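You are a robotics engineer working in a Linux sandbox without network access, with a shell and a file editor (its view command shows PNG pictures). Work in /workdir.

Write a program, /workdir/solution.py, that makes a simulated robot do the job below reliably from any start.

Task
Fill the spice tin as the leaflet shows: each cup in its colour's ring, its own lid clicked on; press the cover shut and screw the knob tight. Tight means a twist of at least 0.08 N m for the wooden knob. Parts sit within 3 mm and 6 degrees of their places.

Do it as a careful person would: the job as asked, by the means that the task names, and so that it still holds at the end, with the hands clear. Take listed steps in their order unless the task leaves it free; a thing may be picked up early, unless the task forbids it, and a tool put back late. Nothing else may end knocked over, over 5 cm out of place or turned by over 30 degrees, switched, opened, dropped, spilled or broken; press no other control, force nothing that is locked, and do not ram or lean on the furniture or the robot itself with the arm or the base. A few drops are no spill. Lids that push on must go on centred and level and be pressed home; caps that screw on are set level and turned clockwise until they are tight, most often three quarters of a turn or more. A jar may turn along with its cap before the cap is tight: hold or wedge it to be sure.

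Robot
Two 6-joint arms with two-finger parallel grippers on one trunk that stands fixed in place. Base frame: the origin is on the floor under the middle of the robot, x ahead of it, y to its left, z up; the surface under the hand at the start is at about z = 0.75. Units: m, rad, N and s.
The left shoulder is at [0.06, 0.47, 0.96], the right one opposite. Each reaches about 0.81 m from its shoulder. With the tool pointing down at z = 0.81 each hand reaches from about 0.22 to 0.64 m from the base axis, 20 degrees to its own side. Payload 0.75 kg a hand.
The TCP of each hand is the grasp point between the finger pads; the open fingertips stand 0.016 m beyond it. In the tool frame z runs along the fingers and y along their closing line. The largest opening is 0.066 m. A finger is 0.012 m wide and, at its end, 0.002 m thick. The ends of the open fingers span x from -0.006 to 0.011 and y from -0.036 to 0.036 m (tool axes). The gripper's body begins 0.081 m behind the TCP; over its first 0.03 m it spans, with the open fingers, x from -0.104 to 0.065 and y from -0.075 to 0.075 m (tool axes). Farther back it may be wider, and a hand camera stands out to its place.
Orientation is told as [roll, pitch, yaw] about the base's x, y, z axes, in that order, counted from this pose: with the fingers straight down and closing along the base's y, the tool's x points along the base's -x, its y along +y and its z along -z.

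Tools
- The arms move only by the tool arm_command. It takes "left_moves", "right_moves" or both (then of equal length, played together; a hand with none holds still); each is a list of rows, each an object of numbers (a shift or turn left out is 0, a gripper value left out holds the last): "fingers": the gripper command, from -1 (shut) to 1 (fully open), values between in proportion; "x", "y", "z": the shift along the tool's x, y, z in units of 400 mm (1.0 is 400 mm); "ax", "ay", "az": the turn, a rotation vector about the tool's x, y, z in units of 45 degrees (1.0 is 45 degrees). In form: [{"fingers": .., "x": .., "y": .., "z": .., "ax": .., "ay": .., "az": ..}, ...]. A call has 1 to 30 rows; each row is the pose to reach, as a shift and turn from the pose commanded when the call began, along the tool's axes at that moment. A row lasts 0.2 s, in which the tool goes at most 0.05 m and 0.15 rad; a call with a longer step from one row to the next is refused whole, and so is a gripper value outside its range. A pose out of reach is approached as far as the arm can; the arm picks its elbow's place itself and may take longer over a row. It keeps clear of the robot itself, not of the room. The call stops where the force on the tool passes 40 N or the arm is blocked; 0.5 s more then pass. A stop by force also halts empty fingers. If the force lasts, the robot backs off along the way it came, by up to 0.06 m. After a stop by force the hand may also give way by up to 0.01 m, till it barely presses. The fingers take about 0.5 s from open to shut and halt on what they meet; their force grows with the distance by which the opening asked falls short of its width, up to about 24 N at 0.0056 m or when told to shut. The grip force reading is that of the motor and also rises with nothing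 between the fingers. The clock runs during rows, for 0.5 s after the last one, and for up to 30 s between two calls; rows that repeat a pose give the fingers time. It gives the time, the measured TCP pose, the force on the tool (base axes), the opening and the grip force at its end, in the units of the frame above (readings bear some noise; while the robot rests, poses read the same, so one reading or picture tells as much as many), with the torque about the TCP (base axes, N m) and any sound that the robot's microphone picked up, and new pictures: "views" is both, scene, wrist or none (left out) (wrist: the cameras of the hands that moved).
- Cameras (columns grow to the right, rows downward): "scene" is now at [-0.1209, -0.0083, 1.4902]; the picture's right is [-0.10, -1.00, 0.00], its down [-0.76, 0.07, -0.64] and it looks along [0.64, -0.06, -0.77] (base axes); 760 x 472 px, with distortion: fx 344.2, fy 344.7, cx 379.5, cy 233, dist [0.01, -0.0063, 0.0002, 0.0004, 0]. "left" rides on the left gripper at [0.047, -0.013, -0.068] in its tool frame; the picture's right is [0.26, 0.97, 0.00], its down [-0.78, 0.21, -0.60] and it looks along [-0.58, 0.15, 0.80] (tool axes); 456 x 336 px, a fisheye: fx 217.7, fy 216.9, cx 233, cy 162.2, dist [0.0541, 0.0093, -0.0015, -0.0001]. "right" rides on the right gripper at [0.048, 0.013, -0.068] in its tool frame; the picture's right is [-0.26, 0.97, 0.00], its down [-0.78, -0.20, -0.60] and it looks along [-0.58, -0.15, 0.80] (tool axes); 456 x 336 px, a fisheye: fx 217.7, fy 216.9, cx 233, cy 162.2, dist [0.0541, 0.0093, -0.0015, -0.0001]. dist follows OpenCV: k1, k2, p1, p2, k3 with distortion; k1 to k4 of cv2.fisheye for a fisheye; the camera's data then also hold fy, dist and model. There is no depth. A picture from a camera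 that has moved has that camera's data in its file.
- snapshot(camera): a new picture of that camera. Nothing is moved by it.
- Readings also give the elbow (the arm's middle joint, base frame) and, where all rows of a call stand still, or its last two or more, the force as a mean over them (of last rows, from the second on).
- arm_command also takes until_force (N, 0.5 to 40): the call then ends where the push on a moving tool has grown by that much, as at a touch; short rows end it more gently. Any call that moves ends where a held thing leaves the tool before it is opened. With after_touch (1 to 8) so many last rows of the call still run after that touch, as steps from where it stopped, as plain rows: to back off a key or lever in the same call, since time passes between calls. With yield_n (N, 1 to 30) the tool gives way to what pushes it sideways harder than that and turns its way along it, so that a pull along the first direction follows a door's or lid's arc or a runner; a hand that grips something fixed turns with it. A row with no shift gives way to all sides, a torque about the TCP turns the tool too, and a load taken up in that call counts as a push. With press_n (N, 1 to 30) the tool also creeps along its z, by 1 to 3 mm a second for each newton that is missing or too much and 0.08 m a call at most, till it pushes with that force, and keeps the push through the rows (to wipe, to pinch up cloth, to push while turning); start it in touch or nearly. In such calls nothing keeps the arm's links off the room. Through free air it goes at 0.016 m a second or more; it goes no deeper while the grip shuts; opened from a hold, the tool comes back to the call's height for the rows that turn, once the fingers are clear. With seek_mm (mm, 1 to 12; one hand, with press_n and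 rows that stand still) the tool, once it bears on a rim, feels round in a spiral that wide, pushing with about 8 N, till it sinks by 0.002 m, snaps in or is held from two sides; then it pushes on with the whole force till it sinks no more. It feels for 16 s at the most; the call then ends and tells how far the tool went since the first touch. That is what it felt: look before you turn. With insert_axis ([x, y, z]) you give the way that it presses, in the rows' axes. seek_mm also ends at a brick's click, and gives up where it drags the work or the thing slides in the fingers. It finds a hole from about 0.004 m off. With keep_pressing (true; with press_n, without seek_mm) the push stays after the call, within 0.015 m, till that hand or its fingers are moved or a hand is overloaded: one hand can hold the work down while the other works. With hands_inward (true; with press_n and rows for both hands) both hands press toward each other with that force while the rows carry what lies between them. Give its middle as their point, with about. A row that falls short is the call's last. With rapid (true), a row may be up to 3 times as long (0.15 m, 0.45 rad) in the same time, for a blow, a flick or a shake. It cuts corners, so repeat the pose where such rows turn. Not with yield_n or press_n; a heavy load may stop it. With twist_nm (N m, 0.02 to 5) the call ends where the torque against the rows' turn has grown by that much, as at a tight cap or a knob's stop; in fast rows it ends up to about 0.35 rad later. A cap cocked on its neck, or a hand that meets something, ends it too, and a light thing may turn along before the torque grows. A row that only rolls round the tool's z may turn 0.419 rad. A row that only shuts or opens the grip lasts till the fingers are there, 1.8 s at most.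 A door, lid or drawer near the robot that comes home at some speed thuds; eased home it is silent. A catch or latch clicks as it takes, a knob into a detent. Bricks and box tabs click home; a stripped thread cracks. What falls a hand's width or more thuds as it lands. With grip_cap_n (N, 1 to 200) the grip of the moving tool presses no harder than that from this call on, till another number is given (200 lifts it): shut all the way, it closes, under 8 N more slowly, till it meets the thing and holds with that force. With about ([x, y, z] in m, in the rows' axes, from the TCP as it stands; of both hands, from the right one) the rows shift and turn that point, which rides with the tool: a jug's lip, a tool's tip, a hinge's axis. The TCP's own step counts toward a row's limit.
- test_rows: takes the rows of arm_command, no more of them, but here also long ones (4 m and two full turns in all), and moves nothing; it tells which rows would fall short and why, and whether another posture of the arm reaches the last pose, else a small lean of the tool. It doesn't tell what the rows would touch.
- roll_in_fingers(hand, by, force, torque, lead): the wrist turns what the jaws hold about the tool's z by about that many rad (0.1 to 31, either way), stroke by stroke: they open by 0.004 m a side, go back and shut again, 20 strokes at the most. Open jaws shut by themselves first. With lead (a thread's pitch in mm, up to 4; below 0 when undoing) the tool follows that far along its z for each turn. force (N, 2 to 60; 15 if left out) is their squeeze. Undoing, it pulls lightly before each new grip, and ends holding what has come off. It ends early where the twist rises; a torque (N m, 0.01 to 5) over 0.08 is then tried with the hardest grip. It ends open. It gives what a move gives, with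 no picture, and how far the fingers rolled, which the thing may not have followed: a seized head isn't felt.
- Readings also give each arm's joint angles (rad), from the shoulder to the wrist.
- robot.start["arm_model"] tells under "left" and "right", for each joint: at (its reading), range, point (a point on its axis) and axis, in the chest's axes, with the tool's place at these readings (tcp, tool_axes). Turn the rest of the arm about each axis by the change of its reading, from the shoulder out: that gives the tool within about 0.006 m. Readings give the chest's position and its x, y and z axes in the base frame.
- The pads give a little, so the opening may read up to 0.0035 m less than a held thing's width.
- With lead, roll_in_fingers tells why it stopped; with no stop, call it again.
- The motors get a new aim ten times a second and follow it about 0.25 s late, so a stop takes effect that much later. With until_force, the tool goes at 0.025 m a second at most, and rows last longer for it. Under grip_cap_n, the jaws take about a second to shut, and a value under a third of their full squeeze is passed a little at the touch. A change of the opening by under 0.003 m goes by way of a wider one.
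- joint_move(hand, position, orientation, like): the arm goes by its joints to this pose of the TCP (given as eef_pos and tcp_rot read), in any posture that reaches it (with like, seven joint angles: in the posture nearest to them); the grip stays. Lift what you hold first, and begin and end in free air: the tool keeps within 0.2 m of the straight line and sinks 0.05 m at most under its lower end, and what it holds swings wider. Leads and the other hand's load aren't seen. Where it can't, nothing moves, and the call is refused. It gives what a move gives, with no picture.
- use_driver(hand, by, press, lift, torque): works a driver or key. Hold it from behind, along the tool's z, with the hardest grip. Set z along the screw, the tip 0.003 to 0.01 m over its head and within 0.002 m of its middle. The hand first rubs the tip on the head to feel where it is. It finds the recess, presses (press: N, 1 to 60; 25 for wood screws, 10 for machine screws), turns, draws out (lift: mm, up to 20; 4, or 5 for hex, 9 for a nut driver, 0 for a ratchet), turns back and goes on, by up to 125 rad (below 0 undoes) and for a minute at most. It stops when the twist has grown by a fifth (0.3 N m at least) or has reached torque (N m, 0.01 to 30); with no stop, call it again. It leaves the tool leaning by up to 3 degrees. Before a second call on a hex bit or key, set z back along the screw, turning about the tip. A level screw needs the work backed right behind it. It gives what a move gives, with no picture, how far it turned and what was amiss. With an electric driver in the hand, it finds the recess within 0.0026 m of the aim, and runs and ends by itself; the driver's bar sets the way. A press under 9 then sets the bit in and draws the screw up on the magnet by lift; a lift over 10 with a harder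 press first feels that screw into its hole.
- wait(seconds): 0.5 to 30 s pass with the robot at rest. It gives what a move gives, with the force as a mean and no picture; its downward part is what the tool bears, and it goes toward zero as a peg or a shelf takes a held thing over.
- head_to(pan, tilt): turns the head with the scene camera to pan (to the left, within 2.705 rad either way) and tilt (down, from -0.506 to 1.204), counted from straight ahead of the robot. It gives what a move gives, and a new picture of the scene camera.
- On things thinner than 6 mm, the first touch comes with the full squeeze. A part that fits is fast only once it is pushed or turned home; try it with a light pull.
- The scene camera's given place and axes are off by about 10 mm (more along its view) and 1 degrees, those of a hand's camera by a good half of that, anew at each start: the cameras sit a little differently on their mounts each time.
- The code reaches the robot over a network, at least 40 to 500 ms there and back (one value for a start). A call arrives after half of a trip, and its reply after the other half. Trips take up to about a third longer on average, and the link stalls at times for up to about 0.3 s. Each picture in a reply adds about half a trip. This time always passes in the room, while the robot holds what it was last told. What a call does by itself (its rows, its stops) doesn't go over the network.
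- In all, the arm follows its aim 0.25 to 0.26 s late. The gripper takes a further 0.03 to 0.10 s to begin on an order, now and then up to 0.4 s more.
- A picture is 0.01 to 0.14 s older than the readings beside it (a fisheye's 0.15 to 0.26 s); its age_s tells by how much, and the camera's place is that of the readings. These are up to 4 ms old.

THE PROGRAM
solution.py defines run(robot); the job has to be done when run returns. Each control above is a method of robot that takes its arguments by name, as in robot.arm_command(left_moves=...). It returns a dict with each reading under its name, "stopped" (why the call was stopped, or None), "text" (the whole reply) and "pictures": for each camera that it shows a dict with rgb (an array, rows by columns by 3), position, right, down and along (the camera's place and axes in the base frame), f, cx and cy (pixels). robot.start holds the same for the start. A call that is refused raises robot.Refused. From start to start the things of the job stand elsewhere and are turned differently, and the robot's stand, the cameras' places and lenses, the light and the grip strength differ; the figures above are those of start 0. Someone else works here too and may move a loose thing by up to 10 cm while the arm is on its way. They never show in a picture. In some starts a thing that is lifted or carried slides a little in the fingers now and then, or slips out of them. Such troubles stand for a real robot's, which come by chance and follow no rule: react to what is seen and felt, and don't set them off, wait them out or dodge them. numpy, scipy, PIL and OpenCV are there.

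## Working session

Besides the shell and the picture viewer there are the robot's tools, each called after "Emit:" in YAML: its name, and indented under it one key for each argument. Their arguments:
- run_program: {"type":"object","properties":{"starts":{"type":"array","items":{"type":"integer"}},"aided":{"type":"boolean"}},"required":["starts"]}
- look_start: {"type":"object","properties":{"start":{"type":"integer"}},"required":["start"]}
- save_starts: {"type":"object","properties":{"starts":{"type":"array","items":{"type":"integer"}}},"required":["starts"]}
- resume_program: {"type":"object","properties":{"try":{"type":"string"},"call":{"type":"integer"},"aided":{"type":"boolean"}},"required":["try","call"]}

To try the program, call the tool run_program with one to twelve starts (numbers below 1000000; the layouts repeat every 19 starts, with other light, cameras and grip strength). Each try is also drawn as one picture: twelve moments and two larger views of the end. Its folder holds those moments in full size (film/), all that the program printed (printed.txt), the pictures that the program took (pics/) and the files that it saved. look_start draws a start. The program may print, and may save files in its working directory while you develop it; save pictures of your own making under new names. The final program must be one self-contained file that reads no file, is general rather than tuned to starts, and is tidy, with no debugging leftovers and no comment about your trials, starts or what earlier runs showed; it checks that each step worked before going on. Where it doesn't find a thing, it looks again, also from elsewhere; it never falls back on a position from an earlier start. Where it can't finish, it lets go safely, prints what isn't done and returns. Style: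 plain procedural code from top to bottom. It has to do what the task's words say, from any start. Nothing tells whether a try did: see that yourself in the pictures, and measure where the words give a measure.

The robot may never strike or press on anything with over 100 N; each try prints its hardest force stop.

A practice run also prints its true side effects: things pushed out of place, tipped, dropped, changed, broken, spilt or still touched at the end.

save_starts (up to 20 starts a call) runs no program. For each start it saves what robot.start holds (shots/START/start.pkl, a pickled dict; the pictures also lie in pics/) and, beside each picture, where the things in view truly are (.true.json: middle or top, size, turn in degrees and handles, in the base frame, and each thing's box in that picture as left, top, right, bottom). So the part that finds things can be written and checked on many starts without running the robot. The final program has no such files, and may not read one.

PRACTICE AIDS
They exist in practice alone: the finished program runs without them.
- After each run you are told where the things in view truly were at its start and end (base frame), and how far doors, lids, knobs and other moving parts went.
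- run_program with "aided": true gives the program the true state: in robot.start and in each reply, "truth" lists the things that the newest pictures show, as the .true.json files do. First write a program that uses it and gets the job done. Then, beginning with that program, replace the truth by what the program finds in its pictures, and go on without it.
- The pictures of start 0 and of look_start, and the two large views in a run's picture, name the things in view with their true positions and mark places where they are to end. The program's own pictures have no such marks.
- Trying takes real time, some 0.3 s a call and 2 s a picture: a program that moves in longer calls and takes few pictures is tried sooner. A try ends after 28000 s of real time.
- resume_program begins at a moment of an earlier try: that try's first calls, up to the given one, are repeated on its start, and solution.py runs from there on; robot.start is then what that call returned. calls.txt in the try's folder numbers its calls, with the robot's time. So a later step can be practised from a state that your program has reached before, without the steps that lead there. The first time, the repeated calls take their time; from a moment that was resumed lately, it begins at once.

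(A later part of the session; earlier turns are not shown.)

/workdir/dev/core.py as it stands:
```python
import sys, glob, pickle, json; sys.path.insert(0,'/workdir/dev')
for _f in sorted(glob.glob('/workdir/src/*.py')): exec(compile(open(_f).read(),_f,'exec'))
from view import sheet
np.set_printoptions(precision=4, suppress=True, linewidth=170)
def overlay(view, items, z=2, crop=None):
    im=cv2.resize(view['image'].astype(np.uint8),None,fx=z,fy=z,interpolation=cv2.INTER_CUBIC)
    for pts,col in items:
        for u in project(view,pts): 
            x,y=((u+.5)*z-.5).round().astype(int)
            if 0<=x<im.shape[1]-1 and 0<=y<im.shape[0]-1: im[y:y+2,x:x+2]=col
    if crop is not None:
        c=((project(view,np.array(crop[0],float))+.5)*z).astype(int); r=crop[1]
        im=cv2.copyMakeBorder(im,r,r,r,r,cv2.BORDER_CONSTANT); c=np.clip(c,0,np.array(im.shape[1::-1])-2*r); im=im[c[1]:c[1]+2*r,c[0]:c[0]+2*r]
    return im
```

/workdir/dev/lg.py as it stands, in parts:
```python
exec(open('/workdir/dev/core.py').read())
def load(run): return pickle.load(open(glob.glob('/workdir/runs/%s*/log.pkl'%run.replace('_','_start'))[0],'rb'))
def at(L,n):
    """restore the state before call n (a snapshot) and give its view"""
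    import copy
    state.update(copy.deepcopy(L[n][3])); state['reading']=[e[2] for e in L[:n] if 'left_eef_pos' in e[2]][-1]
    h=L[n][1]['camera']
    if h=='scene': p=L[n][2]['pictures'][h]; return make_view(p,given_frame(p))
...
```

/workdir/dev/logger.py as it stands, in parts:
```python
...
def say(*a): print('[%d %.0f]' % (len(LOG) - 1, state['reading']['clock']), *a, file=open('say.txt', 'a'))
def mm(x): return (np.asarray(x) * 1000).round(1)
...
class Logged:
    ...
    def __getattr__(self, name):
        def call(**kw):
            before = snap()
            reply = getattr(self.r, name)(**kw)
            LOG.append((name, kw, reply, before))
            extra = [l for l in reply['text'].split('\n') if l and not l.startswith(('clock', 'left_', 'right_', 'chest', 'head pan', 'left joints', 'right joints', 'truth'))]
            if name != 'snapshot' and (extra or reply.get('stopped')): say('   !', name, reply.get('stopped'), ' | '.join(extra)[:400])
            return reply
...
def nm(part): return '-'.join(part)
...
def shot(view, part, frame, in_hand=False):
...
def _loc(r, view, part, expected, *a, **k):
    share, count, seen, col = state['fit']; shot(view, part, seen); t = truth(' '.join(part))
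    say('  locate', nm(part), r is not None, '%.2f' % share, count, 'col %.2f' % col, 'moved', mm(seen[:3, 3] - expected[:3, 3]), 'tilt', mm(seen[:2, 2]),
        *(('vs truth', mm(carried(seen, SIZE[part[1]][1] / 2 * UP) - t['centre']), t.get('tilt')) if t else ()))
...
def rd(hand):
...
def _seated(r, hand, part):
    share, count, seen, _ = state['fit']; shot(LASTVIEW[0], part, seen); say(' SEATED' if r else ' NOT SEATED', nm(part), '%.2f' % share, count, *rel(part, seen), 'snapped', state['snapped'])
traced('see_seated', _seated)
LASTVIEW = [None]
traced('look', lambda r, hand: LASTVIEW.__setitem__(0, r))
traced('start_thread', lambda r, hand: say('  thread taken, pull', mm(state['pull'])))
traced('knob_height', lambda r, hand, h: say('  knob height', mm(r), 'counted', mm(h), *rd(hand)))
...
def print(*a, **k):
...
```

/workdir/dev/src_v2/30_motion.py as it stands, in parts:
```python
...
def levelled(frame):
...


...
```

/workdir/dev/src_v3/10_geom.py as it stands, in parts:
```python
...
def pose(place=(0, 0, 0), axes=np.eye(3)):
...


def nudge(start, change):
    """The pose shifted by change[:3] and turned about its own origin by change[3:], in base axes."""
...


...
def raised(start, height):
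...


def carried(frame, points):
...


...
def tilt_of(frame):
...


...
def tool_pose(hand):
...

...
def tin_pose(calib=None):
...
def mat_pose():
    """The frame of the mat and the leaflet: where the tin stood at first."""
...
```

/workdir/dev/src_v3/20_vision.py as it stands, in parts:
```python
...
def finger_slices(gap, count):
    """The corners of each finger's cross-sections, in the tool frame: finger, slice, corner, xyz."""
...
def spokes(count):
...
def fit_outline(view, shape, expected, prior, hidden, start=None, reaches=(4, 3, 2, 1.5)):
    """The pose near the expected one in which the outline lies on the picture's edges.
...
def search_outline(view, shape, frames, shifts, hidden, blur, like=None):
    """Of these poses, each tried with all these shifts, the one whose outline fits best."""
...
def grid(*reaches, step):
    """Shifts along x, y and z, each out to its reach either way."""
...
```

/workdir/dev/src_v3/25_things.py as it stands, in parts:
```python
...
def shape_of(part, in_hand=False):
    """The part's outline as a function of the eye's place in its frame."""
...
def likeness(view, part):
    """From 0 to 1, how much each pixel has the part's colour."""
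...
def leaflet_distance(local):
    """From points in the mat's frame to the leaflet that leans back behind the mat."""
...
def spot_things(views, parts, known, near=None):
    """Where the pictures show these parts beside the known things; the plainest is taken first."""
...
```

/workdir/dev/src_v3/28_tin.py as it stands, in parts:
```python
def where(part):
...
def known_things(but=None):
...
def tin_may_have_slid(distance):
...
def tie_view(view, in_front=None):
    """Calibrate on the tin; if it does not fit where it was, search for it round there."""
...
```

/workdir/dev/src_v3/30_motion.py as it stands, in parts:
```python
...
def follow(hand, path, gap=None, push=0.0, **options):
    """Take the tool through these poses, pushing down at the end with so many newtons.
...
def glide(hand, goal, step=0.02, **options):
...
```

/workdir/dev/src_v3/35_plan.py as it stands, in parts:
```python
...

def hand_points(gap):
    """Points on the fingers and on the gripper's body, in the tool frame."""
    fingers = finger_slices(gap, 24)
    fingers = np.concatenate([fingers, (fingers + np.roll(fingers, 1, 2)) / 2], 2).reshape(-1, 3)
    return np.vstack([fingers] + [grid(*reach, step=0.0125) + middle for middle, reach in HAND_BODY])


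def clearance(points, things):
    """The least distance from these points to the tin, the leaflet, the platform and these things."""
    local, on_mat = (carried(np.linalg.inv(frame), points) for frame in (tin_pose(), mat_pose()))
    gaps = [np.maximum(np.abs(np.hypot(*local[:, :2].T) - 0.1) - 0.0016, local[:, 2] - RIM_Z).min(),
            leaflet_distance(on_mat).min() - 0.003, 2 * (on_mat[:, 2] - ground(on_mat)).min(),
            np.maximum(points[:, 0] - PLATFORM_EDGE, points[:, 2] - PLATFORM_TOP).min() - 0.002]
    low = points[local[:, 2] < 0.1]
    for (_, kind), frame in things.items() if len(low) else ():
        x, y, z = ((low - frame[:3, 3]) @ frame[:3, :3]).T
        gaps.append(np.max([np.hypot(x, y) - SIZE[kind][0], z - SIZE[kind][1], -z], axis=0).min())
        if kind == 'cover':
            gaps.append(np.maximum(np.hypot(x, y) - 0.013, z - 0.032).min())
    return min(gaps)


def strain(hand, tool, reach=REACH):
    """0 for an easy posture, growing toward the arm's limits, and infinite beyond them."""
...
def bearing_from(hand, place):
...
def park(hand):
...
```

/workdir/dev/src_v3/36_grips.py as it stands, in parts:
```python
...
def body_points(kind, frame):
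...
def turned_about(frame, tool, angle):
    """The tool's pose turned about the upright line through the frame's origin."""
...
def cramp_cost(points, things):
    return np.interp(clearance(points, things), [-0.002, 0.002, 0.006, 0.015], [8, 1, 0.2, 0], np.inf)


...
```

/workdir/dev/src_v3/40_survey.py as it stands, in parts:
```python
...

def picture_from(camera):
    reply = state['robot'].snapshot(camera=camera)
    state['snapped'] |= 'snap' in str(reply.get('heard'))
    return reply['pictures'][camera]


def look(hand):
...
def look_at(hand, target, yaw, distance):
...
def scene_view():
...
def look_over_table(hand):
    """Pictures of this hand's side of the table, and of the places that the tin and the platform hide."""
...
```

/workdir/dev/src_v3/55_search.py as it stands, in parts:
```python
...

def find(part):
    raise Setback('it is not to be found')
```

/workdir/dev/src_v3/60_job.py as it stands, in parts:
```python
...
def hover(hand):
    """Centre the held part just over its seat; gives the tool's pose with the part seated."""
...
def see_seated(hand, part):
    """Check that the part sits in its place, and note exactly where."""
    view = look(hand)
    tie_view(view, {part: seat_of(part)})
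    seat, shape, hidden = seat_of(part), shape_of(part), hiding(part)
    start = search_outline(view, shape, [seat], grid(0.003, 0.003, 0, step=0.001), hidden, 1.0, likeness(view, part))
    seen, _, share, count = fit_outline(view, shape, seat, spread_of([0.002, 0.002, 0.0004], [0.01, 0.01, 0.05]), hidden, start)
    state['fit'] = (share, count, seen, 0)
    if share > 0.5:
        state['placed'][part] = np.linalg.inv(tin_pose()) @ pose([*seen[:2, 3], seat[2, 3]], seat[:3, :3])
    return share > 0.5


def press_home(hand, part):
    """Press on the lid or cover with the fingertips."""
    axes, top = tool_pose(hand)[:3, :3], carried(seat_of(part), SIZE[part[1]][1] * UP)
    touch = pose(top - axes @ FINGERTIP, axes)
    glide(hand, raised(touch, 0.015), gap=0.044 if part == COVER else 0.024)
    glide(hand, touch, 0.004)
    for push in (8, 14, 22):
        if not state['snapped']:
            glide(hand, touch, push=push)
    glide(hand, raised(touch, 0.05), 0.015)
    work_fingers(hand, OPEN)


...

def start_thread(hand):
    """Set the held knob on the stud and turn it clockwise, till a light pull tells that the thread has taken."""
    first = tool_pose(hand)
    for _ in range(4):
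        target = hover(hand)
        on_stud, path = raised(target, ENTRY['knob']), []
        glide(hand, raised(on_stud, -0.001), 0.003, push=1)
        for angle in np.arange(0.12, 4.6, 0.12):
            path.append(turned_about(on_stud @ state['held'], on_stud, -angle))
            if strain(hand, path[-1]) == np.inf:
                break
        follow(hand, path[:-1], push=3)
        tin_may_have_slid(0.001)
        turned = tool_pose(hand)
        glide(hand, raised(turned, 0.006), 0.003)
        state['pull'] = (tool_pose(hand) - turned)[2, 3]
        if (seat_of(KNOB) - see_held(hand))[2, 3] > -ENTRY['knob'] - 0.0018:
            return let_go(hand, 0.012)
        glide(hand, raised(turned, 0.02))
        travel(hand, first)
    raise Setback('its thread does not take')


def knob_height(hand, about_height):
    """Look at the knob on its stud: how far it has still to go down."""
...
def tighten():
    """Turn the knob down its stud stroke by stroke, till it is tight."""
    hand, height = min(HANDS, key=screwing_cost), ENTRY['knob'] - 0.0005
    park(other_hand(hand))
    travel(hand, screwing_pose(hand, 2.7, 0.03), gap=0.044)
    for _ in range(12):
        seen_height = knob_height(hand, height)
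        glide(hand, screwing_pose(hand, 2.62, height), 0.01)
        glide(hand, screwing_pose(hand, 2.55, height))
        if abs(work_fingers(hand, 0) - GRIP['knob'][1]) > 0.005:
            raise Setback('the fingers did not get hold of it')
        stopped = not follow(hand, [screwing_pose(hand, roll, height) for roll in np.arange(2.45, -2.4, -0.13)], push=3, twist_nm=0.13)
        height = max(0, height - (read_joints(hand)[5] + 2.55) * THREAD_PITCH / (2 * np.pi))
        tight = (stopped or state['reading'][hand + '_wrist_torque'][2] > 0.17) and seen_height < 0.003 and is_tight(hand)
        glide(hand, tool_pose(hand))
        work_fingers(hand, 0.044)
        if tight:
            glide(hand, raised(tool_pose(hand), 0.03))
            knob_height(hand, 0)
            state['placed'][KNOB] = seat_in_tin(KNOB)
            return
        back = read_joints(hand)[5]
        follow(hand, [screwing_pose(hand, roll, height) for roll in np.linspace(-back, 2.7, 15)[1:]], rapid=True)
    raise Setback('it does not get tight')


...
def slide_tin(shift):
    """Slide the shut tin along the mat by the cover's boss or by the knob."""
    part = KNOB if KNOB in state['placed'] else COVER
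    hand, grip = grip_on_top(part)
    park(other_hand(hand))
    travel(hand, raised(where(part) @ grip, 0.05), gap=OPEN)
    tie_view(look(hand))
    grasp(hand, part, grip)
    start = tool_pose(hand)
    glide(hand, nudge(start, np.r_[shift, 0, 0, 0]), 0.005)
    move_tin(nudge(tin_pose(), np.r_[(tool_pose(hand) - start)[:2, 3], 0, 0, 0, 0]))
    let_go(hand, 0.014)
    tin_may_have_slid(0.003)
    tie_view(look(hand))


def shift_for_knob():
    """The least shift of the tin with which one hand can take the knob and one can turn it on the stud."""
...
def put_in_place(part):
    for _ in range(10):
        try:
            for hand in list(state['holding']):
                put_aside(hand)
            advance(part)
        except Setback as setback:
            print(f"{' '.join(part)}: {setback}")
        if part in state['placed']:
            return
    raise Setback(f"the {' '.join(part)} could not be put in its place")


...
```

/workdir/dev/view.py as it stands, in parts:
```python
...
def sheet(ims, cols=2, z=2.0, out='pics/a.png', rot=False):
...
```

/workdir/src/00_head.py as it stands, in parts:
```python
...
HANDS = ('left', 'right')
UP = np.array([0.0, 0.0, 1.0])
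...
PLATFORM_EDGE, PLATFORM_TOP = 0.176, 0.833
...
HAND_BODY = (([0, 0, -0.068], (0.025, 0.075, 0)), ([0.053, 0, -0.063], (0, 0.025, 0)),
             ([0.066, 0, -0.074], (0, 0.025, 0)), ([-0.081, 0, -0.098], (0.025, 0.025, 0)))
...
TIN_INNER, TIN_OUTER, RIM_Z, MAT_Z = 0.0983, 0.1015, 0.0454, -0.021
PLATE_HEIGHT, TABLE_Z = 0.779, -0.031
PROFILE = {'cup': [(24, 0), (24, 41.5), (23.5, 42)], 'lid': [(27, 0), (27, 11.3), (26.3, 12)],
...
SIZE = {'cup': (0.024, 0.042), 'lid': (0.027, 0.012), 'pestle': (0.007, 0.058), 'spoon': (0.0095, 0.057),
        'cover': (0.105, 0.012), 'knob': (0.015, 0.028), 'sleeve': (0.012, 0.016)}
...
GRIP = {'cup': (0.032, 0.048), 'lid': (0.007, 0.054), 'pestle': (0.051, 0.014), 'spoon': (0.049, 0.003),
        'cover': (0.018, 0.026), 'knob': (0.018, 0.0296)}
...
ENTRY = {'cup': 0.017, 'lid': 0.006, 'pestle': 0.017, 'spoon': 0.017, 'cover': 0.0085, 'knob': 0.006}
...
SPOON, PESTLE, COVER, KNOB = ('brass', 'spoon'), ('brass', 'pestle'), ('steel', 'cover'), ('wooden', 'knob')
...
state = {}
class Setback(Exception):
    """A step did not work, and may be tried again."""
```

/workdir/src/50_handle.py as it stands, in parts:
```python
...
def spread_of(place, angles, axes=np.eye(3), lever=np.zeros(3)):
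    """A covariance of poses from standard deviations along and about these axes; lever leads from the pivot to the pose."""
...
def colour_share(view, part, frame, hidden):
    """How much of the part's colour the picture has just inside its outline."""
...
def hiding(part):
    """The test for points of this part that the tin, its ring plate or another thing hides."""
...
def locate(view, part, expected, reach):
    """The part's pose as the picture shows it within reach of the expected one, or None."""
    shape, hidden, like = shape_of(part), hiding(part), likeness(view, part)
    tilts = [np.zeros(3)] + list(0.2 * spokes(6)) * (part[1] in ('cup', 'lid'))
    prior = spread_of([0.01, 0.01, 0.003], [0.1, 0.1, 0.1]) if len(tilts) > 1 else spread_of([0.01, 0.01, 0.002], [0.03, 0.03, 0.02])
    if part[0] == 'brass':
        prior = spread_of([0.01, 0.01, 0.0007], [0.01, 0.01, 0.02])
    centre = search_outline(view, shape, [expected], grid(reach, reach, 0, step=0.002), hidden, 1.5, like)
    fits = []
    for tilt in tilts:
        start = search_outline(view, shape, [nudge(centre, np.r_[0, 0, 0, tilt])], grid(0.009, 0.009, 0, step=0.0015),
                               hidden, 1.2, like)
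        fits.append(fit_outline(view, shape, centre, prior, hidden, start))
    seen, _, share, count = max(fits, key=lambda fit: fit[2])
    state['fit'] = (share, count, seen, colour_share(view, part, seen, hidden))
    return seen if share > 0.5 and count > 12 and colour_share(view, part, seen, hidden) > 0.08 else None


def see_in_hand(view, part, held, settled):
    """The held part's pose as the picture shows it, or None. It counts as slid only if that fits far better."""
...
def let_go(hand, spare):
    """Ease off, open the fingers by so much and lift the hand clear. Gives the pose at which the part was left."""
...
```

View /workdir/pics/a.png

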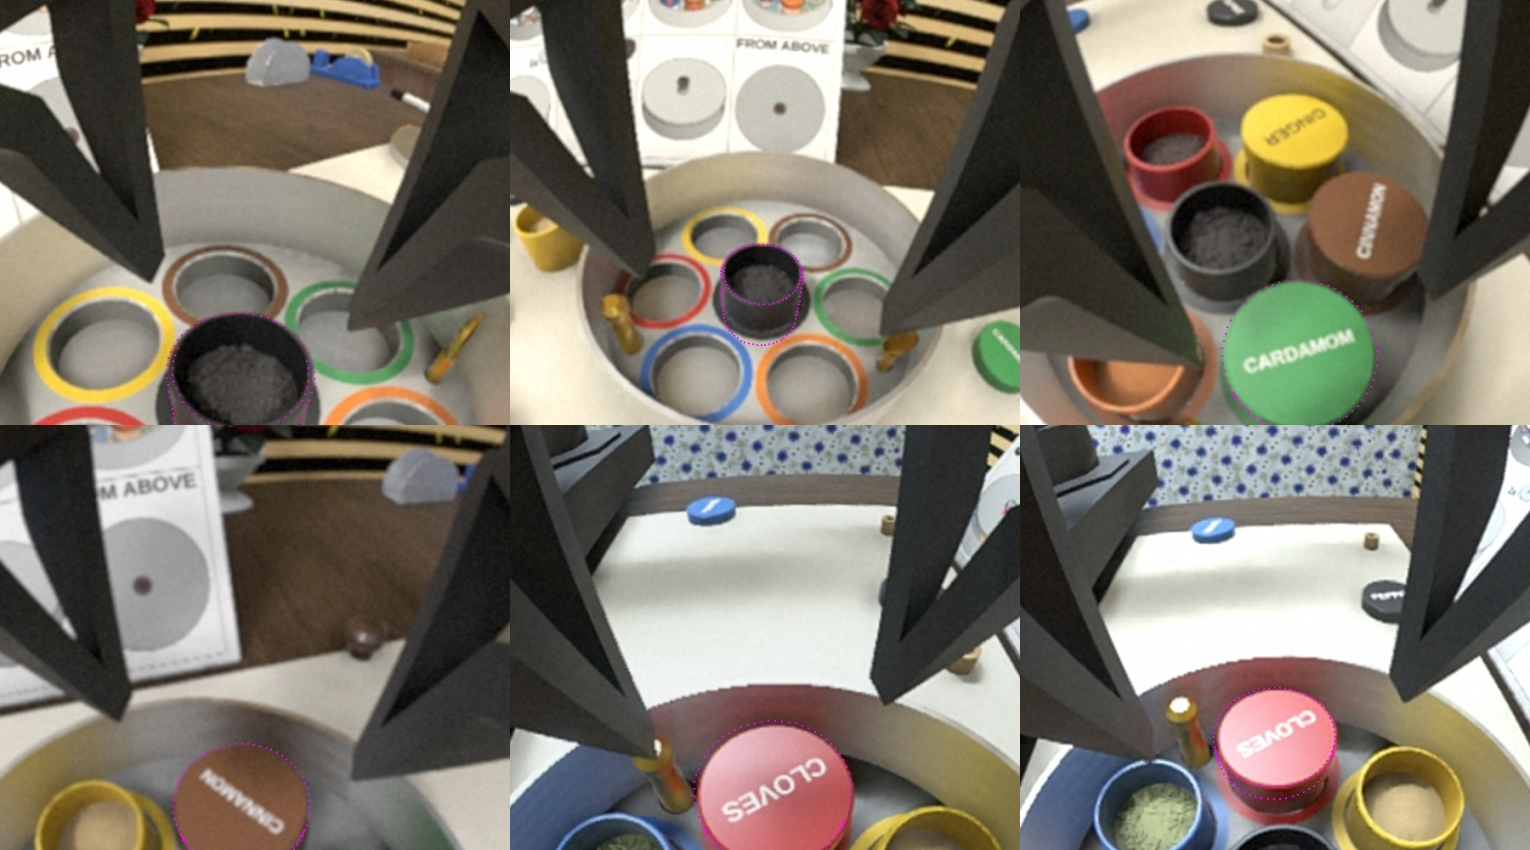

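```bash
cd /workdir && awk '/^\[488 /{f=1} f' runs/029_start41/say.txt | grep -v "not to be found\|ADVANCE" | cut -c1-260 | head -30; python - <<'E'
exec(open('/workdir/dev/lg.py').read())
L=load('029_41')
for n in range(503,512):
    r=L[n][2]
    if 'right_eef_pos' in r: print(n,L[n][0],len(L[n][1].get('right_moves',[])),r['right_eef_pos'],r['right_tcp_rot'],r['right_contact_force'],r['right_wrist_torque'],r['right_finger_gap'])
import cv2
ims=[cv2.imread('/workdir/runs/029_start41/o%04d.jpg'%a)[:,:,::-1] for a in (501,503)]
sheet(ims,2,0.8)
E
```

```text
[488 968]     tin right False 0.00 0 [0. 0. 0. 0. 0. 0.] at [447.5 -13.8 780. ]
[488 968]  SEATED steel-cover 0.64 94 seat [ 0.   0.2 -1. ] tilt [7.8 4.7] snapped True
[489 971]    travel right [ 0.448 -0.013  0.897] room 61.3 err [-0.4 -0.5 -3.8 -1.7 -4.   1.9]
[490 971]     tin right True 0.66 98 [-0.1  0.4 -1.   0.3  0.6  0. ] at [447.5 -13.8 780. ]
[494 977]   grasped steel-cover tool [448.1 -13.6 846.7] F [10.73, 11.89, -0.27] T [-0.06, 0.18, -0.16] gap 27.2
[499 985]     tin right True 0.67 93 [-1.3 -0.6 -1.1  0.4  0.7  0. ] at [400.1 -35.7 779.9]
[499 985]  SLID TIN [-58.  -15.5   0. ] [49.4 17.5  0. ]
[499 985]  PLAN wooden-knob {'cost': 6.67, 'hand': 'right', 'lean': 0.7, 'take_cost': 4.31, 'take_yaw': 0.39, 'leave_yaw': 0.0, 'stopover': array([ 0.299, -0.137,  0.759])}
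[500 990]    travel right [ 0.582 -0.023  0.837] room 21.6 err [-7.2  5.5  1.7  3.8  3.4 11.4]
[501 990]   locate wooden-knob True 0.65 62 col 0.56 moved [ 2.4 -0.1 -1.6] tilt [11.  -0.1]
[501 990]  PLAN wooden-knob {'cost': 4.13, 'hand': 'right', 'lean': 0.7, 'take_cost': 1.76, 'take_yaw': 0.13, 'leave_yaw': 0.0, 'stopover': array([ 0.299, -0.137,  0.759])}
[502 995]    travel right [ 0.585 -0.021  0.836] room 21.3 err [ 3.6 -1.2  3.   9.5 -5.  -4. ]
[503 995]   locate wooden-knob True 0.76 63 col 0.54 moved [0.1 0.4 0.4] tilt [14.3  0.6]
[509 1002]    ! arm_command stopped in row 3 (right hand): the force on the tool passed its limit at 41 N (the readings are from after the stop); the commanded pose is now the measured one stops so far: 1, the hardest at 41 N | stopped in row 3 (right hand): t
[510 1004]    ! arm_command None stops so far: 1, the hardest at 41 N
[511 1005]    ! arm_command None stops so far: 1, the hardest at 41 N
[511 1007] PRINT wooden knob: the fingers did not get hold of it
[511 1007] SKIPPED wooden-knob the wooden knob could not be put in its place
[512 1007]    ! arm_command None stops so far: 1, the hardest at 41 N
[512 1010]    travel right [ 0.402 -0.033  0.897] room 25.3 err [ 0.3 -0.4  0.5 -0.1  0.2 -4.7]
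[513 1010]     tin right True 0.70 107 [ 0.7 -0.1 -0.7  0.1  0.3  0. ] at [400.5 -35.7 779.9]
[514 1010]    ! arm_command None stops so far: 1, the hardest at 41 N
[515 1012]    ! arm_command None stops so far: 1, the hardest at 41 N
[516 1014]    ! arm_command None stops so far: 1, the hardest at 41 N
[516 1015]   grasped steel-cover tool [402.3 -33.9 846.8] F [-0.01, -0.9, 3.15] T [-0.11, 0.07, 0.2] gap 27.2
[517 1015]    ! arm_command None heard: pop | stops so far: 1, the hardest at 41 N
[518 1018]    ! arm_command None stops so far: 1, the hardest at 41 N
[519 1020]    ! arm_command None heard: snap | stops so far: 1, the hardest at 41 N
[520 1021]    ! arm_command None stops so far: 1, the hardest at 41 N
[521 1022]     tin right True 0.69 85 [ 1.8  2.1  0.8 -0.1 -0.   0. ] at [441.  -11.4 779.9]
504 arm_command 3 [0.5858, -0.0221, 0.8118] [0.044, -0.649, 0.112] [-4.4, -4.7, 3.0] [-0.13, 0.12, 0.0] 0.044
505 arm_command 4 [0.5895, -0.0172, 0.8074] [0.066, -0.672, 0.109] [-12.8, -12.6, 13.7] [-0.16, 0.96, 0.44] 0.044
506 arm_command 3 [0.5904, -0.0171, 0.8057] [0.071, -0.677, 0.092] [-5.0, -4.3, 22.6] [-0.14, 1.81, 0.58] 0.044
507 arm_command 3 [0.5907, -0.0159, 0.8043] [0.084, -0.679, 0.087] [0.3, 1.8, 29.0] [-0.15, 2.55, 0.44] 0.044
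508 arm_command 3 [0.5907, -0.0165, 0.8037] [0.089, -0.677, 0.08] [15.7, 17.6, 31.6] [-0.5, 3.13, -0.22] 0.044
509 arm_command 3 [0.5912, -0.0164, 0.8097] [0.096, -0.682, 0.073] [-8.1, -8.4, 4.8] [0.07, 0.32, 0.23] 0.044
510 arm_command 2 [0.5913, -0.0162, 0.8101] [0.096, -0.682, 0.073] [-8.8, -7.1, 4.8] [0.0, 0.27, 0.19] 0.044
511 arm_command 5 [0.5909, -0.0173, 0.8557] [0.08, -0.67, 0.091] [4.7, 5.0, -3.3] [-0.06, 0.04, -0.07] 0.044
```

View /workdir/pics/a.png

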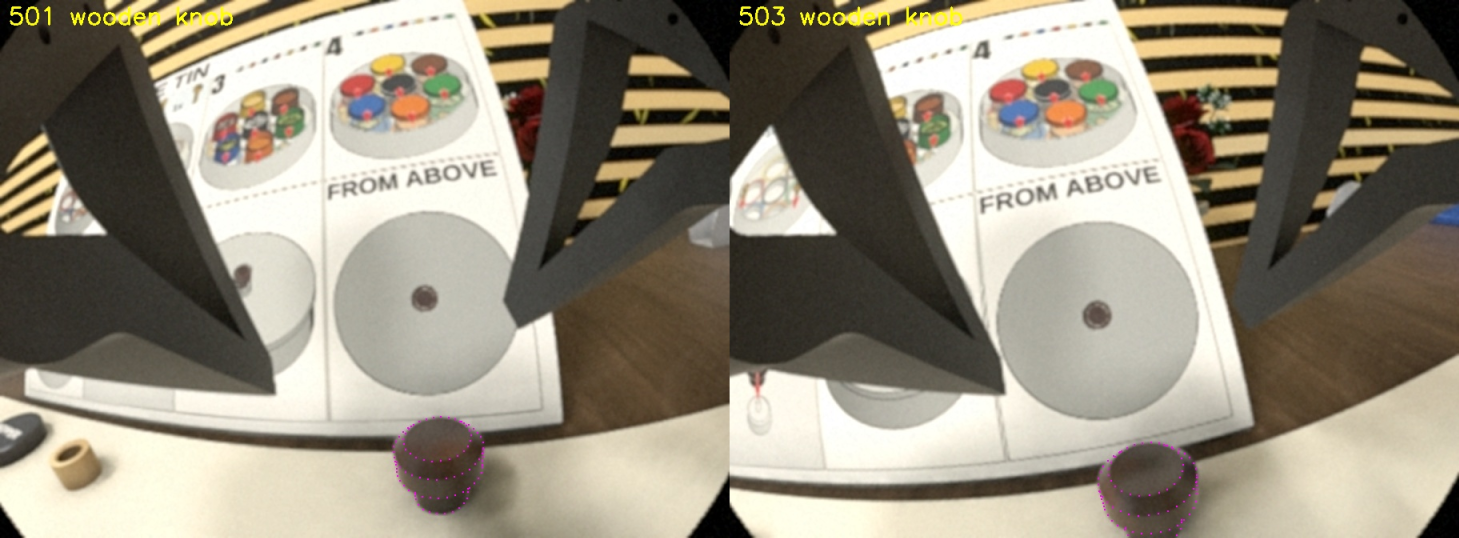

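```bash
cd /workdir && python - <<'E'
import json,glob,numpy as np
seen=set()
for f in sorted(glob.glob('shots/*/**/*.true.json',recursive=True)):
    d=json.load(open(f)); d=d if isinstance(d,list) else d.get('things',d)
    for t in d:
        c=t.get('centre') or t.get('middle')
        if c is None: continue
        k=(t['name'],tuple(np.round(c,3)))
        if k in seen: continue
        seen.add(k)
        r,h=(0.027,0.012) if 'lid' in t['name'] else (0.024,0.042) if 'cup' in t['name'] else (0,0)
        if r and (t.get('tilt',0)>1 or c[2]<0.757+h/2):
            a=np.radians(t.get('tilt',0)); print(f.split('/')[1],t['name'],np.round(c,4),t.get('tilt'),'ground %.4f'%(c[2]-r*np.sin(a)-h/2*np.cos(a)))
print(set(k[0] for k in seen))
E
```

```text
0 green spice cup [0.462 0.377 0.776] 13 ground 0.7501
0 yellow cup lid [ 0.325 -0.49   0.762] 13 ground 0.7501
1 brown spice cup [0.435 0.419 0.777] 18 ground 0.7496
10 black cup lid [0.593 0.268 0.762] 13 ground 0.7501
11 yellow cup lid [ 0.287 -0.384  0.763] 17 ground 0.7494
11 blue cup lid [0.334 0.466 0.763] 15 ground 0.7502
12 blue spice cup [0.407 0.327 0.776] 13 ground 0.7501
12 black spice cup [0.527 0.307 0.776] 16 ground 0.7492
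12 blue cup lid [0.298 0.313 0.763] 16 ground 0.7498
13 black cup lid [0.52  0.429 0.761] 10 ground 0.7504
14 black spice cup [0.469 0.424 0.776] 15 ground 0.7495
14 blue cup lid [0.289 0.425 0.761] 11 ground 0.7500
15 brown spice cup [0.429 0.322 0.776] 16 ground 0.7492
15 black spice cup [0.586 0.326 0.776] 14 ground 0.7498
16 brown cup lid [0.32  0.415 0.763] 15 ground 0.7502
16 blue cup lid [0.411 0.422 0.761] 12 ground 0.7495
17 blue spice cup [0.577 0.469 0.777] 18 ground 0.7496
17 blue cup lid [0.382 0.463 0.763] 17 ground 0.7494
18 yellow cup lid [ 0.286 -0.582  0.764] 17 ground 0.7504
2 yellow spice cup [0.507 0.274 0.776] 15 ground 0.7495
2 blue spice cup [0.431 0.271 0.777] 17 ground 0.7499
2 brown cup lid [0.596 0.251 0.763] 15 ground 0.7502
3 green spice cup [0.366 0.422 0.776] 16 ground 0.7492
3 black spice cup [0.531 0.421 0.777] 17 ground 0.7499
3 brown cup lid [0.612 0.406 0.761] 11 ground 0.7500
5 orange spice cup [0.525 0.372 0.776] 16 ground 0.7492
6 green spice cup [0.317 0.32  0.777] 18 ground 0.7496
6 blue spice cup [0.487 0.322 0.776] 16 ground 0.7492
6 yellow cup lid [ 0.327 -0.535  0.763] 16 ground 0.7498
6 blue cup lid [0.596 0.312 0.762] 13 ground 0.7501
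7 green spice cup [0.337 0.422 0.776] 16 ground 0.7492
8 brown spice cup [0.346 0.37  0.777] 18 ground 0.7496
8 black cup lid [0.557 0.364 0.761] 11 ground 0.7500
9 blue spice cup [0.386 0.377 0.776] 13 ground 0.7501
9 black cup lid [0.495 0.367 0.762] 14 ground 0.7496
{'orange cup lid', 'black spice cup', 'green cup lid', 'brass pestle', 'red spice cup', 'brass spice spoon', 'blue cup lid', 'black cup lid', 'green spice cup', 'yellow cup lid', 'brown spice cup', 'yellow spice cup', 'blue spice cup', 'red cup lid', 'brown cup lid', 'orange spice cup'}
```

```bash
cd /workdir && cat > dev/ed.py <<'E'
def sub(path, old, new, count=1):
    p='/workdir/src/'+path if not path.startswith('/') else path
    s=open(p).read()
    assert s.count(old)>=1, ('missing', old)
    assert count!=1 or s.count(old)==1, ('many', old)
    open(p,'w').write(s.replace(old,new))
def redef(path, name, new):
    import re
    p='/workdir/src/'+path; s=open(p).read()
    m=re.search(r'^def %s\(.*?(?=^def |^# ----|\Z)'%name, s, re.S|re.M)
    assert m, name
    tail='' if m.end()==len(s) else '\n\n'
    open(p,'w').write(s[:m.start()]+(new.strip('\n')+'\n'+tail if new else '')+s[m.end():])
E
python - <<'E'
exec(open('/workdir/dev/ed.py').read())
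sub('00_head.py',"0.779, -0.031","0.779, -0.029")
redef('25_things.py','ground','''
def beyond_mat(local):
    """How far these points of the mat's frame lie outside the mat."""
    return np.maximum(np.abs(local[..., 0] + 0.0075) - 0.1675, np.abs(local[..., 1]) - 0.42)


def ground(local):
    """The height of what a thing stands on at these points of the mat's frame: the mat, or the table round it."""
    return np.interp(beyond_mat(local), [-0.005, 0.02], [MAT_Z, TABLE_Z])
''')
redef('30_motion.py','command','''
def listen(reply):
    """Keep track of whether the last thing pressed on has snapped and not popped off again."""
    heard = str(reply.get('heard'))
    if 'snap' in heard or 'pop' in heard:
        state['snapped'] = heard.rfind('snap') > heard.rfind('pop')
    return reply


def command(hand, rows, **options):
    reading = state['reading'] = listen(state['robot'].arm_command(**{hand + '_moves': rows}, **options))
    part = state['holding'].get(hand)
    if part and reading[hand + '_finger_gap'] < 0.5 * GRIP[part[1]][1]:
        del state['holding'][hand]
        state['last_seen'] = tool_pose(hand)[:3, 3]
        raise Setback('it slipped out of the fingers')
    return reading
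''')
redef('40_survey.py','picture_from','''
def picture_from(camera):
    return listen(state['robot'].snapshot(camera=camera))['pictures'][camera]
''')
redef('35_plan.py','hand_points','''
def finger_points(gap):
    fingers = finger_slices(gap, 24)
    return np.concatenate([fingers, (fingers + np.roll(fingers, 1, 2)) / 2], 2).reshape(-1, 3)


def hand_points(gap):
    """Points under the gripper's body, then on the fingers, in the tool frame."""
    return np.vstack([grid(*reach, step=0.0125) + middle for middle, reach in HAND_BODY] + [finger_points(gap)])
''')
redef('35_plan.py','clearance','''
def clearance(points, things, may_dip=0):
    """The least distance from these points to the tin, the leaflet, the platform and these things.

    The last may_dip points may reach into the tin."""
    local, on_mat = (carried(np.linalg.inv(frame), points) for frame in (tin_pose(), mat_pose()))
    outside = np.hypot(*local[:, :2].T) - TIN_OUTER
    outside[len(points) - may_dip:] = np.maximum(outside, TIN_INNER - TIN_OUTER - outside)[len(points) - may_dip:]
    gaps = [np.maximum(outside, local[:, 2] - RIM_Z).min(), leaflet_distance(on_mat).min() - 0.003,
            2 * (on_mat[:, 2] - ground(on_mat)).min(),
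            np.maximum(points[:, 0] - PLATFORM_EDGE, points[:, 2] - PLATFORM_TOP).min() - 0.002]
    low = points[local[:, 2] < 0.11]
    for (_, kind), frame in things.items() if len(low) else ():
        x, y, z = ((low - frame[:3, 3]) @ frame[:3, :3]).T
        ends = np.maximum(z - SIZE[kind][1], -z if tilt_of(frame) > 0.6 else -1)
        gaps.append(np.maximum(np.hypot(x, y) - SIZE[kind][0], ends).min())
        if kind == 'cover':
            gaps.append(np.maximum(np.hypot(x, y) - 0.013, z - 0.032).min())
    return min(gaps)
''')
sub('36_grips.py',"np.interp(clearance(points, things), [-0.002","np.interp(clearance(points, things, len(finger_points(0))), [-0.002")
redef('50_handle.py','locate','''
def grounded(kind, frame):
    """The pose moved up or down till the part rests on the mat or the table, and whether it is near the step between them."""
    beyond = beyond_mat(carried(np.linalg.inv(mat_pose()), frame[:3, 3]))
    at_step = -0.012 < beyond < SIZE[kind][0] + 0.012 and kind in ('cup', 'lid', 'knob')
    on_mat = beyond < 0.012 and tilt_of(frame) < 0.1 if at_step else beyond < 0.012
    if not at_step and tilt_of(frame) < 0.6:
        frame = levelled(frame)
    return raised(frame, mat_pose()[2, 3] + (MAT_Z if on_mat else TABLE_Z) - body_points(kind, frame)[:, 2].min()), at_step


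def over_tin(kind, frame):
    return np.linalg.norm((frame - tin_pose())[:2, 3]) < TIN_OUTER + 0.9 * SIZE[kind][0] * (kind == 'cover')


def locate(view, part, expected, reach):
    """The part's pose as the picture shows it within reach of the expected one, or None."""
    kind, shape, hidden, like = part[1], shape_of(part), hiding(part), likeness(view, part)
    centre = search_outline(view, shape, [expected], grid(reach, reach, 0, step=0.002), hidden, 1.5, like)
    centre, uneven = (centre, True) if over_tin(kind, centre) else grounded(kind, centre)
    start = centre
    if uneven:
        prior, fits = spread_of([0.01, 0.01, 0.003], [0.1, 0.1, 0.1]), []
        for tilt in [np.zeros(3), *0.2 * spokes(6)]:
            start = search_outline(view, shape, [nudge(centre, np.r_[0, 0, 0, tilt])], grid(0.009, 0.009, 0, step=0.0015),
                                   hidden, 1.2, like)
            fits.append(fit_outline(view, shape, centre, prior, hidden, start))
        start = max(fits, key=lambda fit: fit[2])[0]
        centre = start if over_tin(kind, start) else grounded(kind, start)[0]
    slant = 0.05 if uneven or tilt_of(centre) > 0.6 else 0.006
    prior = spread_of([0.01, 0.01, 0.0004], [slant, slant, 0.1 if tilt_of(centre) > 0.6 else 0.02])
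    start = search_outline(view, shape, [centre], grid(0.006, 0.006, 0, step=0.001), hidden, 1.2, like)
    seen, _, share, count = fit_outline(view, shape, centre, prior, hidden, start)
    state['fit'] = (share, count, seen, colour_share(view, part, seen, hidden))
    return seen if share > 0.45 and count > 12 and colour_share(view, part, seen, hidden) > 0.08 else None
''')
redef('55_search.py','find','''
def find(part):
    for hand in HANDS:
        park(hand)
    views = [scene_view()]
    for hand in HANDS:
        view = look_at(hand, tin_pose()[:3, 3], bearing_from(hand, tin_pose()[:3, 3]), 0.24)
        tie_view(view)
        views += [view] + look_over_table(hand)
    state['loose'].update(spot_things(views, [part], known_things()))
    if part not in state['loose']:
        raise Setback('it is not to be found')
''')
sub('60_job.py',"""    state['fit'] = (share, count, seen, 0)
    if share > 0.5:
        state['placed'][part] = np.linalg.inv(tin_pose()) @ pose([*seen[:2, 3], seat[2, 3]], seat[:3, :3])
    return share > 0.5""","""    state['fit'] = (share, count, seen, colour_share(view, part, seen, hidden))
    seated = share > 0.38 and colour_share(view, part, seen, hidden) > 0.05
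    if seated:
        state['placed'][part] = np.linalg.inv(tin_pose()) @ pose([*seen[:2, 3], seat[2, 3]], seat[:3, :3])
    return seated""")
redef('60_job.py','start_thread','''
def start_thread(hand):
    """Set the held knob on the stud and turn it clockwise as far as the arm can, so that the thread takes."""
    on_stud, path = raised(hover(hand), ENTRY['knob']), []
    glide(hand, raised(on_stud, -0.001), 0.003, push=1)
    for angle in np.arange(0.12, 4.6, 0.12):
        path.append(turned_about(on_stud @ state['held'], on_stud, -angle))
        if strain(hand, path[-1]) == np.inf:
            break
    follow(hand, path[:-1], push=3)
    let_go(hand, 0.012)
''')
sub('60_job.py',"""        seen_height = knob_height(hand, height)
""","""        if not state['snapped']:
            press_home(hand, COVER)
        seen_height = knob_height(hand, height)
""")
sub('60_job.py',"np.r_[shift, 0, 0, 0]), 0.005)","np.r_[shift, 0, 0, 0]), 0.005, push=5)")
sub('60_job.py',"""    tin_may_have_slid(0.003)
    tie_view(look(hand))
""","""    tin_may_have_slid(0.003)
    tie_view(look(hand))
    if not state['snapped']:
        press_home(hand, COVER)
""")
sub('60_job.py',"for _ in range(10):\n        try","for _ in range(6):\n        try")
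sub('/workdir/dev/logger.py',"say('  thread taken, pull', mm(state['pull']))","say('  thread started', *rd(hand))")
sub('/workdir/dev/logger.py',"share, count, seen, _ = state['fit']; shot(LASTVIEW[0], part, seen); say(' SEATED' if r else ' NOT SEATED', nm(part), '%.2f' % share, count,","share, count, seen, col = state['fit']; shot(LASTVIEW[0], part, seen); say(' SEATED' if r else ' NOT SEATED', nm(part), '%.2f' % share, count, 'col %.2f' % col,")
sub('/workdir/dev/logger.py',"'right joints', 'truth'))]","'right joints', 'truth', 'stops so far'))]")
E
cat > dev/t7.py <<'E'
exec(open('/workdir/dev/lg.py').read())
import re,time
for run in ('029_39','029_41'):
    L=load(run)
    for line in open(glob.glob('/workdir/runs/%s*/say.txt'%run.replace('_','_start'))[0]):
        m=re.match(r'\[(\d+) \d+\]   locate (\w+)-(\w+)',line)
        if not m: continue
        n=int(m[1]); part=(m[2],m[3]); v=at(L,n); t0=time.time()
        r=locate(v,part,where(part),0.02); sh,c,seen,col=state['fit']
        tr=None
        for e in L[n::-1]:
            for t in e[2].get('truth',[]) or []:
                if tr is None and t['name'].split()[0]==part[0] and t['name'].split()[-1]==part[1]: tr=t
        print(run,n,part,r is not None,'%.2f'%sh,c,'col %.2f'%col,'tilt',mm(seen[:2,2]),*((mm(carried(seen,SIZE[part[1]][1]/2*UP)-tr['centre']),tr.get('tilt')) if tr else ()),'%.1fs'%(time.time()-t0))
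E
python dev/t7.py
```

```text
029_39 34 ('brass', 'pestle') True 0.76 55 col 0.56 tilt [-0.  -0.2] [ 0.5 -3.8  0.1] 0 0.1s
029_39 54 ('brass', 'spoon') True 0.71 25 col 0.67 tilt [ 0.4 -0.1] [ 1.  -3.2  0.7] 0 0.1s
029_39 79 ('black', 'cup') True 0.52 58 col 0.36 tilt [ 1.4 -0.9] [ 1.2 -2.5 -0.2] 0 0.1s
029_39 102 ('yellow', 'cup') True 0.68 76 col 0.51 tilt [ 1.2 -2.3] [ 2.  -3.1 -0.2] 0 0.1s
029_39 126 ('brown', 'cup') True 0.54 59 col 0.60 tilt [ 10.1 239.7] [ 2.3 -2.  -1.6] 18 0.2s
029_39 164 ('red', 'cup') True 0.80 86 col 0.25 tilt [0.1 0.6] [ 0.7 -2.7 -0. ] 0 0.1s
029_39 189 ('green', 'cup') True 0.75 80 col 0.38 tilt [-0.6  0.9] [ 1.9 -3.4 -0.4] 0 0.1s
029_39 215 ('blue', 'cup') True 0.61 69 col 0.36 tilt [-0.2 -0.1] [ 2.3 -3.  -0.5] 0 0.1s
029_39 238 ('orange', 'cup') True 0.60 65 col 0.38 tilt [-0.4  0.1] [ 2.1 -3.  -0.2] 0 0.1s
029_39 265 ('black', 'lid') True 0.47 45 col 0.54 tilt [-0.2  0.1] [ 2.6 -3.7 -0.3] 0 0.1s
029_39 269 ('yellow', 'lid') True 0.49 48 col 0.54 tilt [-1.2  0. ] [-1.1 -0.  -0.4] 0 0.1s
029_39 272 ('yellow', 'lid') True 0.75 71 col 0.84 tilt [ 0.8 -1.2] [-1.7 -0.9 -0.7] 0 0.1s
029_39 274 ('yellow', 'lid') True 0.71 67 col 0.80 tilt [ 1.7 -0.4] [-2.1 -1.1 -0.7] 0 0.1s
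029_39 276 ('yellow', 'lid') True 0.72 68 col 0.86 tilt [0.8 0.2] [-1.9 -1.4 -0.6] 0 0.1s
029_39 279 ('brown', 'lid') True 0.66 65 col 0.37 tilt [0.1 0.2] [ 2.1 -2.9 -0.3] 0 0.1s
029_39 312 ('red', 'lid') True 0.89 86 col 0.50 tilt [-0.4  0.5] [-0.6 -1.3 -0.5] 0 0.1s
029_39 342 ('green', 'lid') True 0.88 83 col 0.79 tilt [1.3 0.3] [-1.1 -2.1 -0.8] 0 0.1s
029_39 344 ('green', 'lid') True 0.89 84 col 0.84 tilt [0.6 0.5] [-1.  -2.  -0.6] 0 0.1s
029_39 346 ('green', 'lid') True 0.88 83 col 0.84 tilt [0.8 0.2] [-0.8 -2.4 -0.6] 0 0.1s
029_39 369 ('blue', 'lid') True 0.54 52 col 0.72 tilt [-0.3 -0.3] [ 3.  -2.5  0.1] 0 0.1s
029_39 371 ('blue', 'lid') True 0.62 59 col 0.76 tilt [-0.3 -1.7] [ 3.  -2.6 -0.2] 0 0.1s
029_39 373 ('blue', 'lid') True 0.54 52 col 0.77 tilt [-0.2  0.2] [ 3.1 -2.7  0.1] 0 0.1s
029_39 375 ('blue', 'lid') True 0.49 47 col 0.64 tilt [-0.5 -1.4] [ 3.7 -2.6  0. ] 0 0.1s
029_39 400 ('orange', 'lid') True 0.71 68 col 0.42 tilt [0.4 0.3] [ 0.4 -1.8  0. ] 0 0.1s
029_39 402 ('steel', 'cover') True 0.79 127 col 1.00 tilt [-4.3  0.6] 0.0s
029_39 427 ('wooden', 'knob') True 0.82 69 col 0.55 tilt [  3.4 -20.3] 0.2s
029_39 504 ('wooden', 'knob') False 0.24 22 col 0.48 tilt [-0.1 -0.1] 0.1s
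029_41 34 ('brass', 'pestle') True 0.79 57 col 0.69 tilt [-0.2 -0.4] [-0.5 -7.3  0.7] 0 0.1s
029_41 59 ('brass', 'spoon') True 0.64 21 col 0.75 tilt [ 0.4 -0. ] [ 2.1 -5.9  0.8] 0 0.1s
029_41 79 ('black', 'cup') True 0.54 59 col 0.36 tilt [ 26.7 263.5] [ 3.5 -5.7  0.7] 17 0.2s
029_41 110 ('yellow', 'cup') True 0.80 78 col 0.55 tilt [ 0.9 -0. ] [ 0.8 -6.1  0.8] 0 0.1s
029_41 133 ('brown', 'cup') True 0.52 50 col 0.58 tilt [-0.6  0.8] [ 1.8 -5.9  1. ] 0 0.1s
029_41 166 ('red', 'cup') True 0.65 62 col 0.39 tilt [ 3.2 -0.3] [-2.6 -2.7  1.4] 0 0.1s
029_41 206 ('green', 'cup') True 0.91 98 col 0.41 tilt [  4.5 272.9] [ 2.8 -4.7  1.5] 16 0.2s
029_41 221 ('green', 'cup') True 0.89 98 col 0.48 tilt [ 3.4 -0.7] [-2.  -3.7  1.7] 0 0.1s
029_41 245 ('blue', 'cup') True 0.68 76 col 0.30 tilt [ 0.8 -0.5] [ 2.  -3.6  1.5] 0 0.1s
029_41 267 ('orange', 'cup') True 0.62 69 col 0.41 tilt [-2.3 -1.2] [ 2.3 -4.7  1.3] 0 0.1s
029_41 293 ('yellow', 'lid') True 0.48 48 col 0.56 tilt [-0.9  1. ] [ 0.  -2.4  1.3] 0 0.1s
029_41 295 ('yellow', 'lid') False 0.44 41 col 0.78 tilt [-0.3  0.3] [-0.6 -3.4  1.3] 0 0.0s
029_41 297 ('yellow', 'lid') True 0.47 44 col 0.54 tilt [ 0.4 -0. ] [-0.1 -2.3  1.3] 0 0.1s
029_41 311 ('yellow', 'lid') True 0.73 72 col 0.42 tilt [0.2 0. ] [-0.5 -2.2  1.1] 0 0.1s
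029_41 315 ('yellow', 'lid') True 0.96 96 col 0.58 tilt [ 2.5 -0.8] [-1.3 -3.7  0.7] 0 0.1s
029_41 319 ('yellow', 'lid') True 0.69 64 col 0.83 tilt [1.9 0.5] [-1.  -3.   0.8] 0 0.1s
029_41 322 ('yellow', 'lid') True 0.91 58 col 0.87 tilt [0.1 0.9] [-1.6 -3.7  1.1] 0 0.1s
029_41 359 ('brown', 'lid') True 0.74 74 col 0.53 tilt [98.9 68.2] [ 3.8 -7.4  0.6] 11 0.2s
029_41 361 ('brown', 'lid') True 0.74 76 col 0.58 tilt [152. 144.] [ 3.8 -7.4  0.7] 11 0.2s
029_41 395 ('red', 'lid') False 0.42 42 col 0.54 tilt [-0.2  0.1] [-0.  -2.7  1. ] 0 0.0s
029_41 398 ('red', 'lid') True 0.46 43 col 0.70 tilt [-0.2 -0.3] [-0.1 -3.7  1. ] 0 0.1s
029_41 400 ('green', 'lid') True 0.49 47 col 0.72 tilt [0.1 0. ] [-0.2 -4.3  0.9] 0 0.1s
029_41 402 ('green', 'lid') True 0.47 44 col 0.80 tilt [-0.2  0.1] [-0.3 -4.4  1. ] 0 0.1s
029_41 404 ('green', 'lid') True 0.60 55 col 0.82 tilt [0.1 0.5] [-0.6 -4.   0.8] 0 0.1s
029_41 427 ('blue', 'lid') True 0.59 57 col 0.76 tilt [ 0. -0.] [ 4.3 -5.   0.8] 0 0.1s
029_41 429 ('blue', 'lid') True 0.64 62 col 0.73 tilt [0.1 0.3] [ 4.3 -5.2  0.5] 0 0.1s
029_41 451 ('orange', 'lid') True 0.57 54 col 0.84 tilt [ 0.1 -0.1] [-0.5 -3.5  0.8] 0 0.1s
029_41 453 ('orange', 'lid') True 0.48 45 col 0.80 tilt [0.2 0. ] [-0.3 -3.4  0.9] 0 0.1s
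029_41 456 ('orange', 'lid') True 0.82 77 col 0.35 tilt [-1.4 -0.2] [ 0.  -2.9  0.6] 0 0.1s
029_41 458 ('orange', 'lid') True 0.59 55 col 0.84 tilt [-0.2 -0. ] [-0.2 -3.3  0.7] 0 0.1s
029_41 460 ('steel', 'cover') True 0.53 80 col 1.00 tilt [-1.2  0.5] 0.0s
029_41 501 ('wooden', 'knob') True 0.54 52 col 0.54 tilt [ 0.2 -0.6] 0.1s
029_41 503 ('wooden', 'knob') True 0.58 48 col 0.53 tilt [ 0.8 -0.1] 0.1s
```

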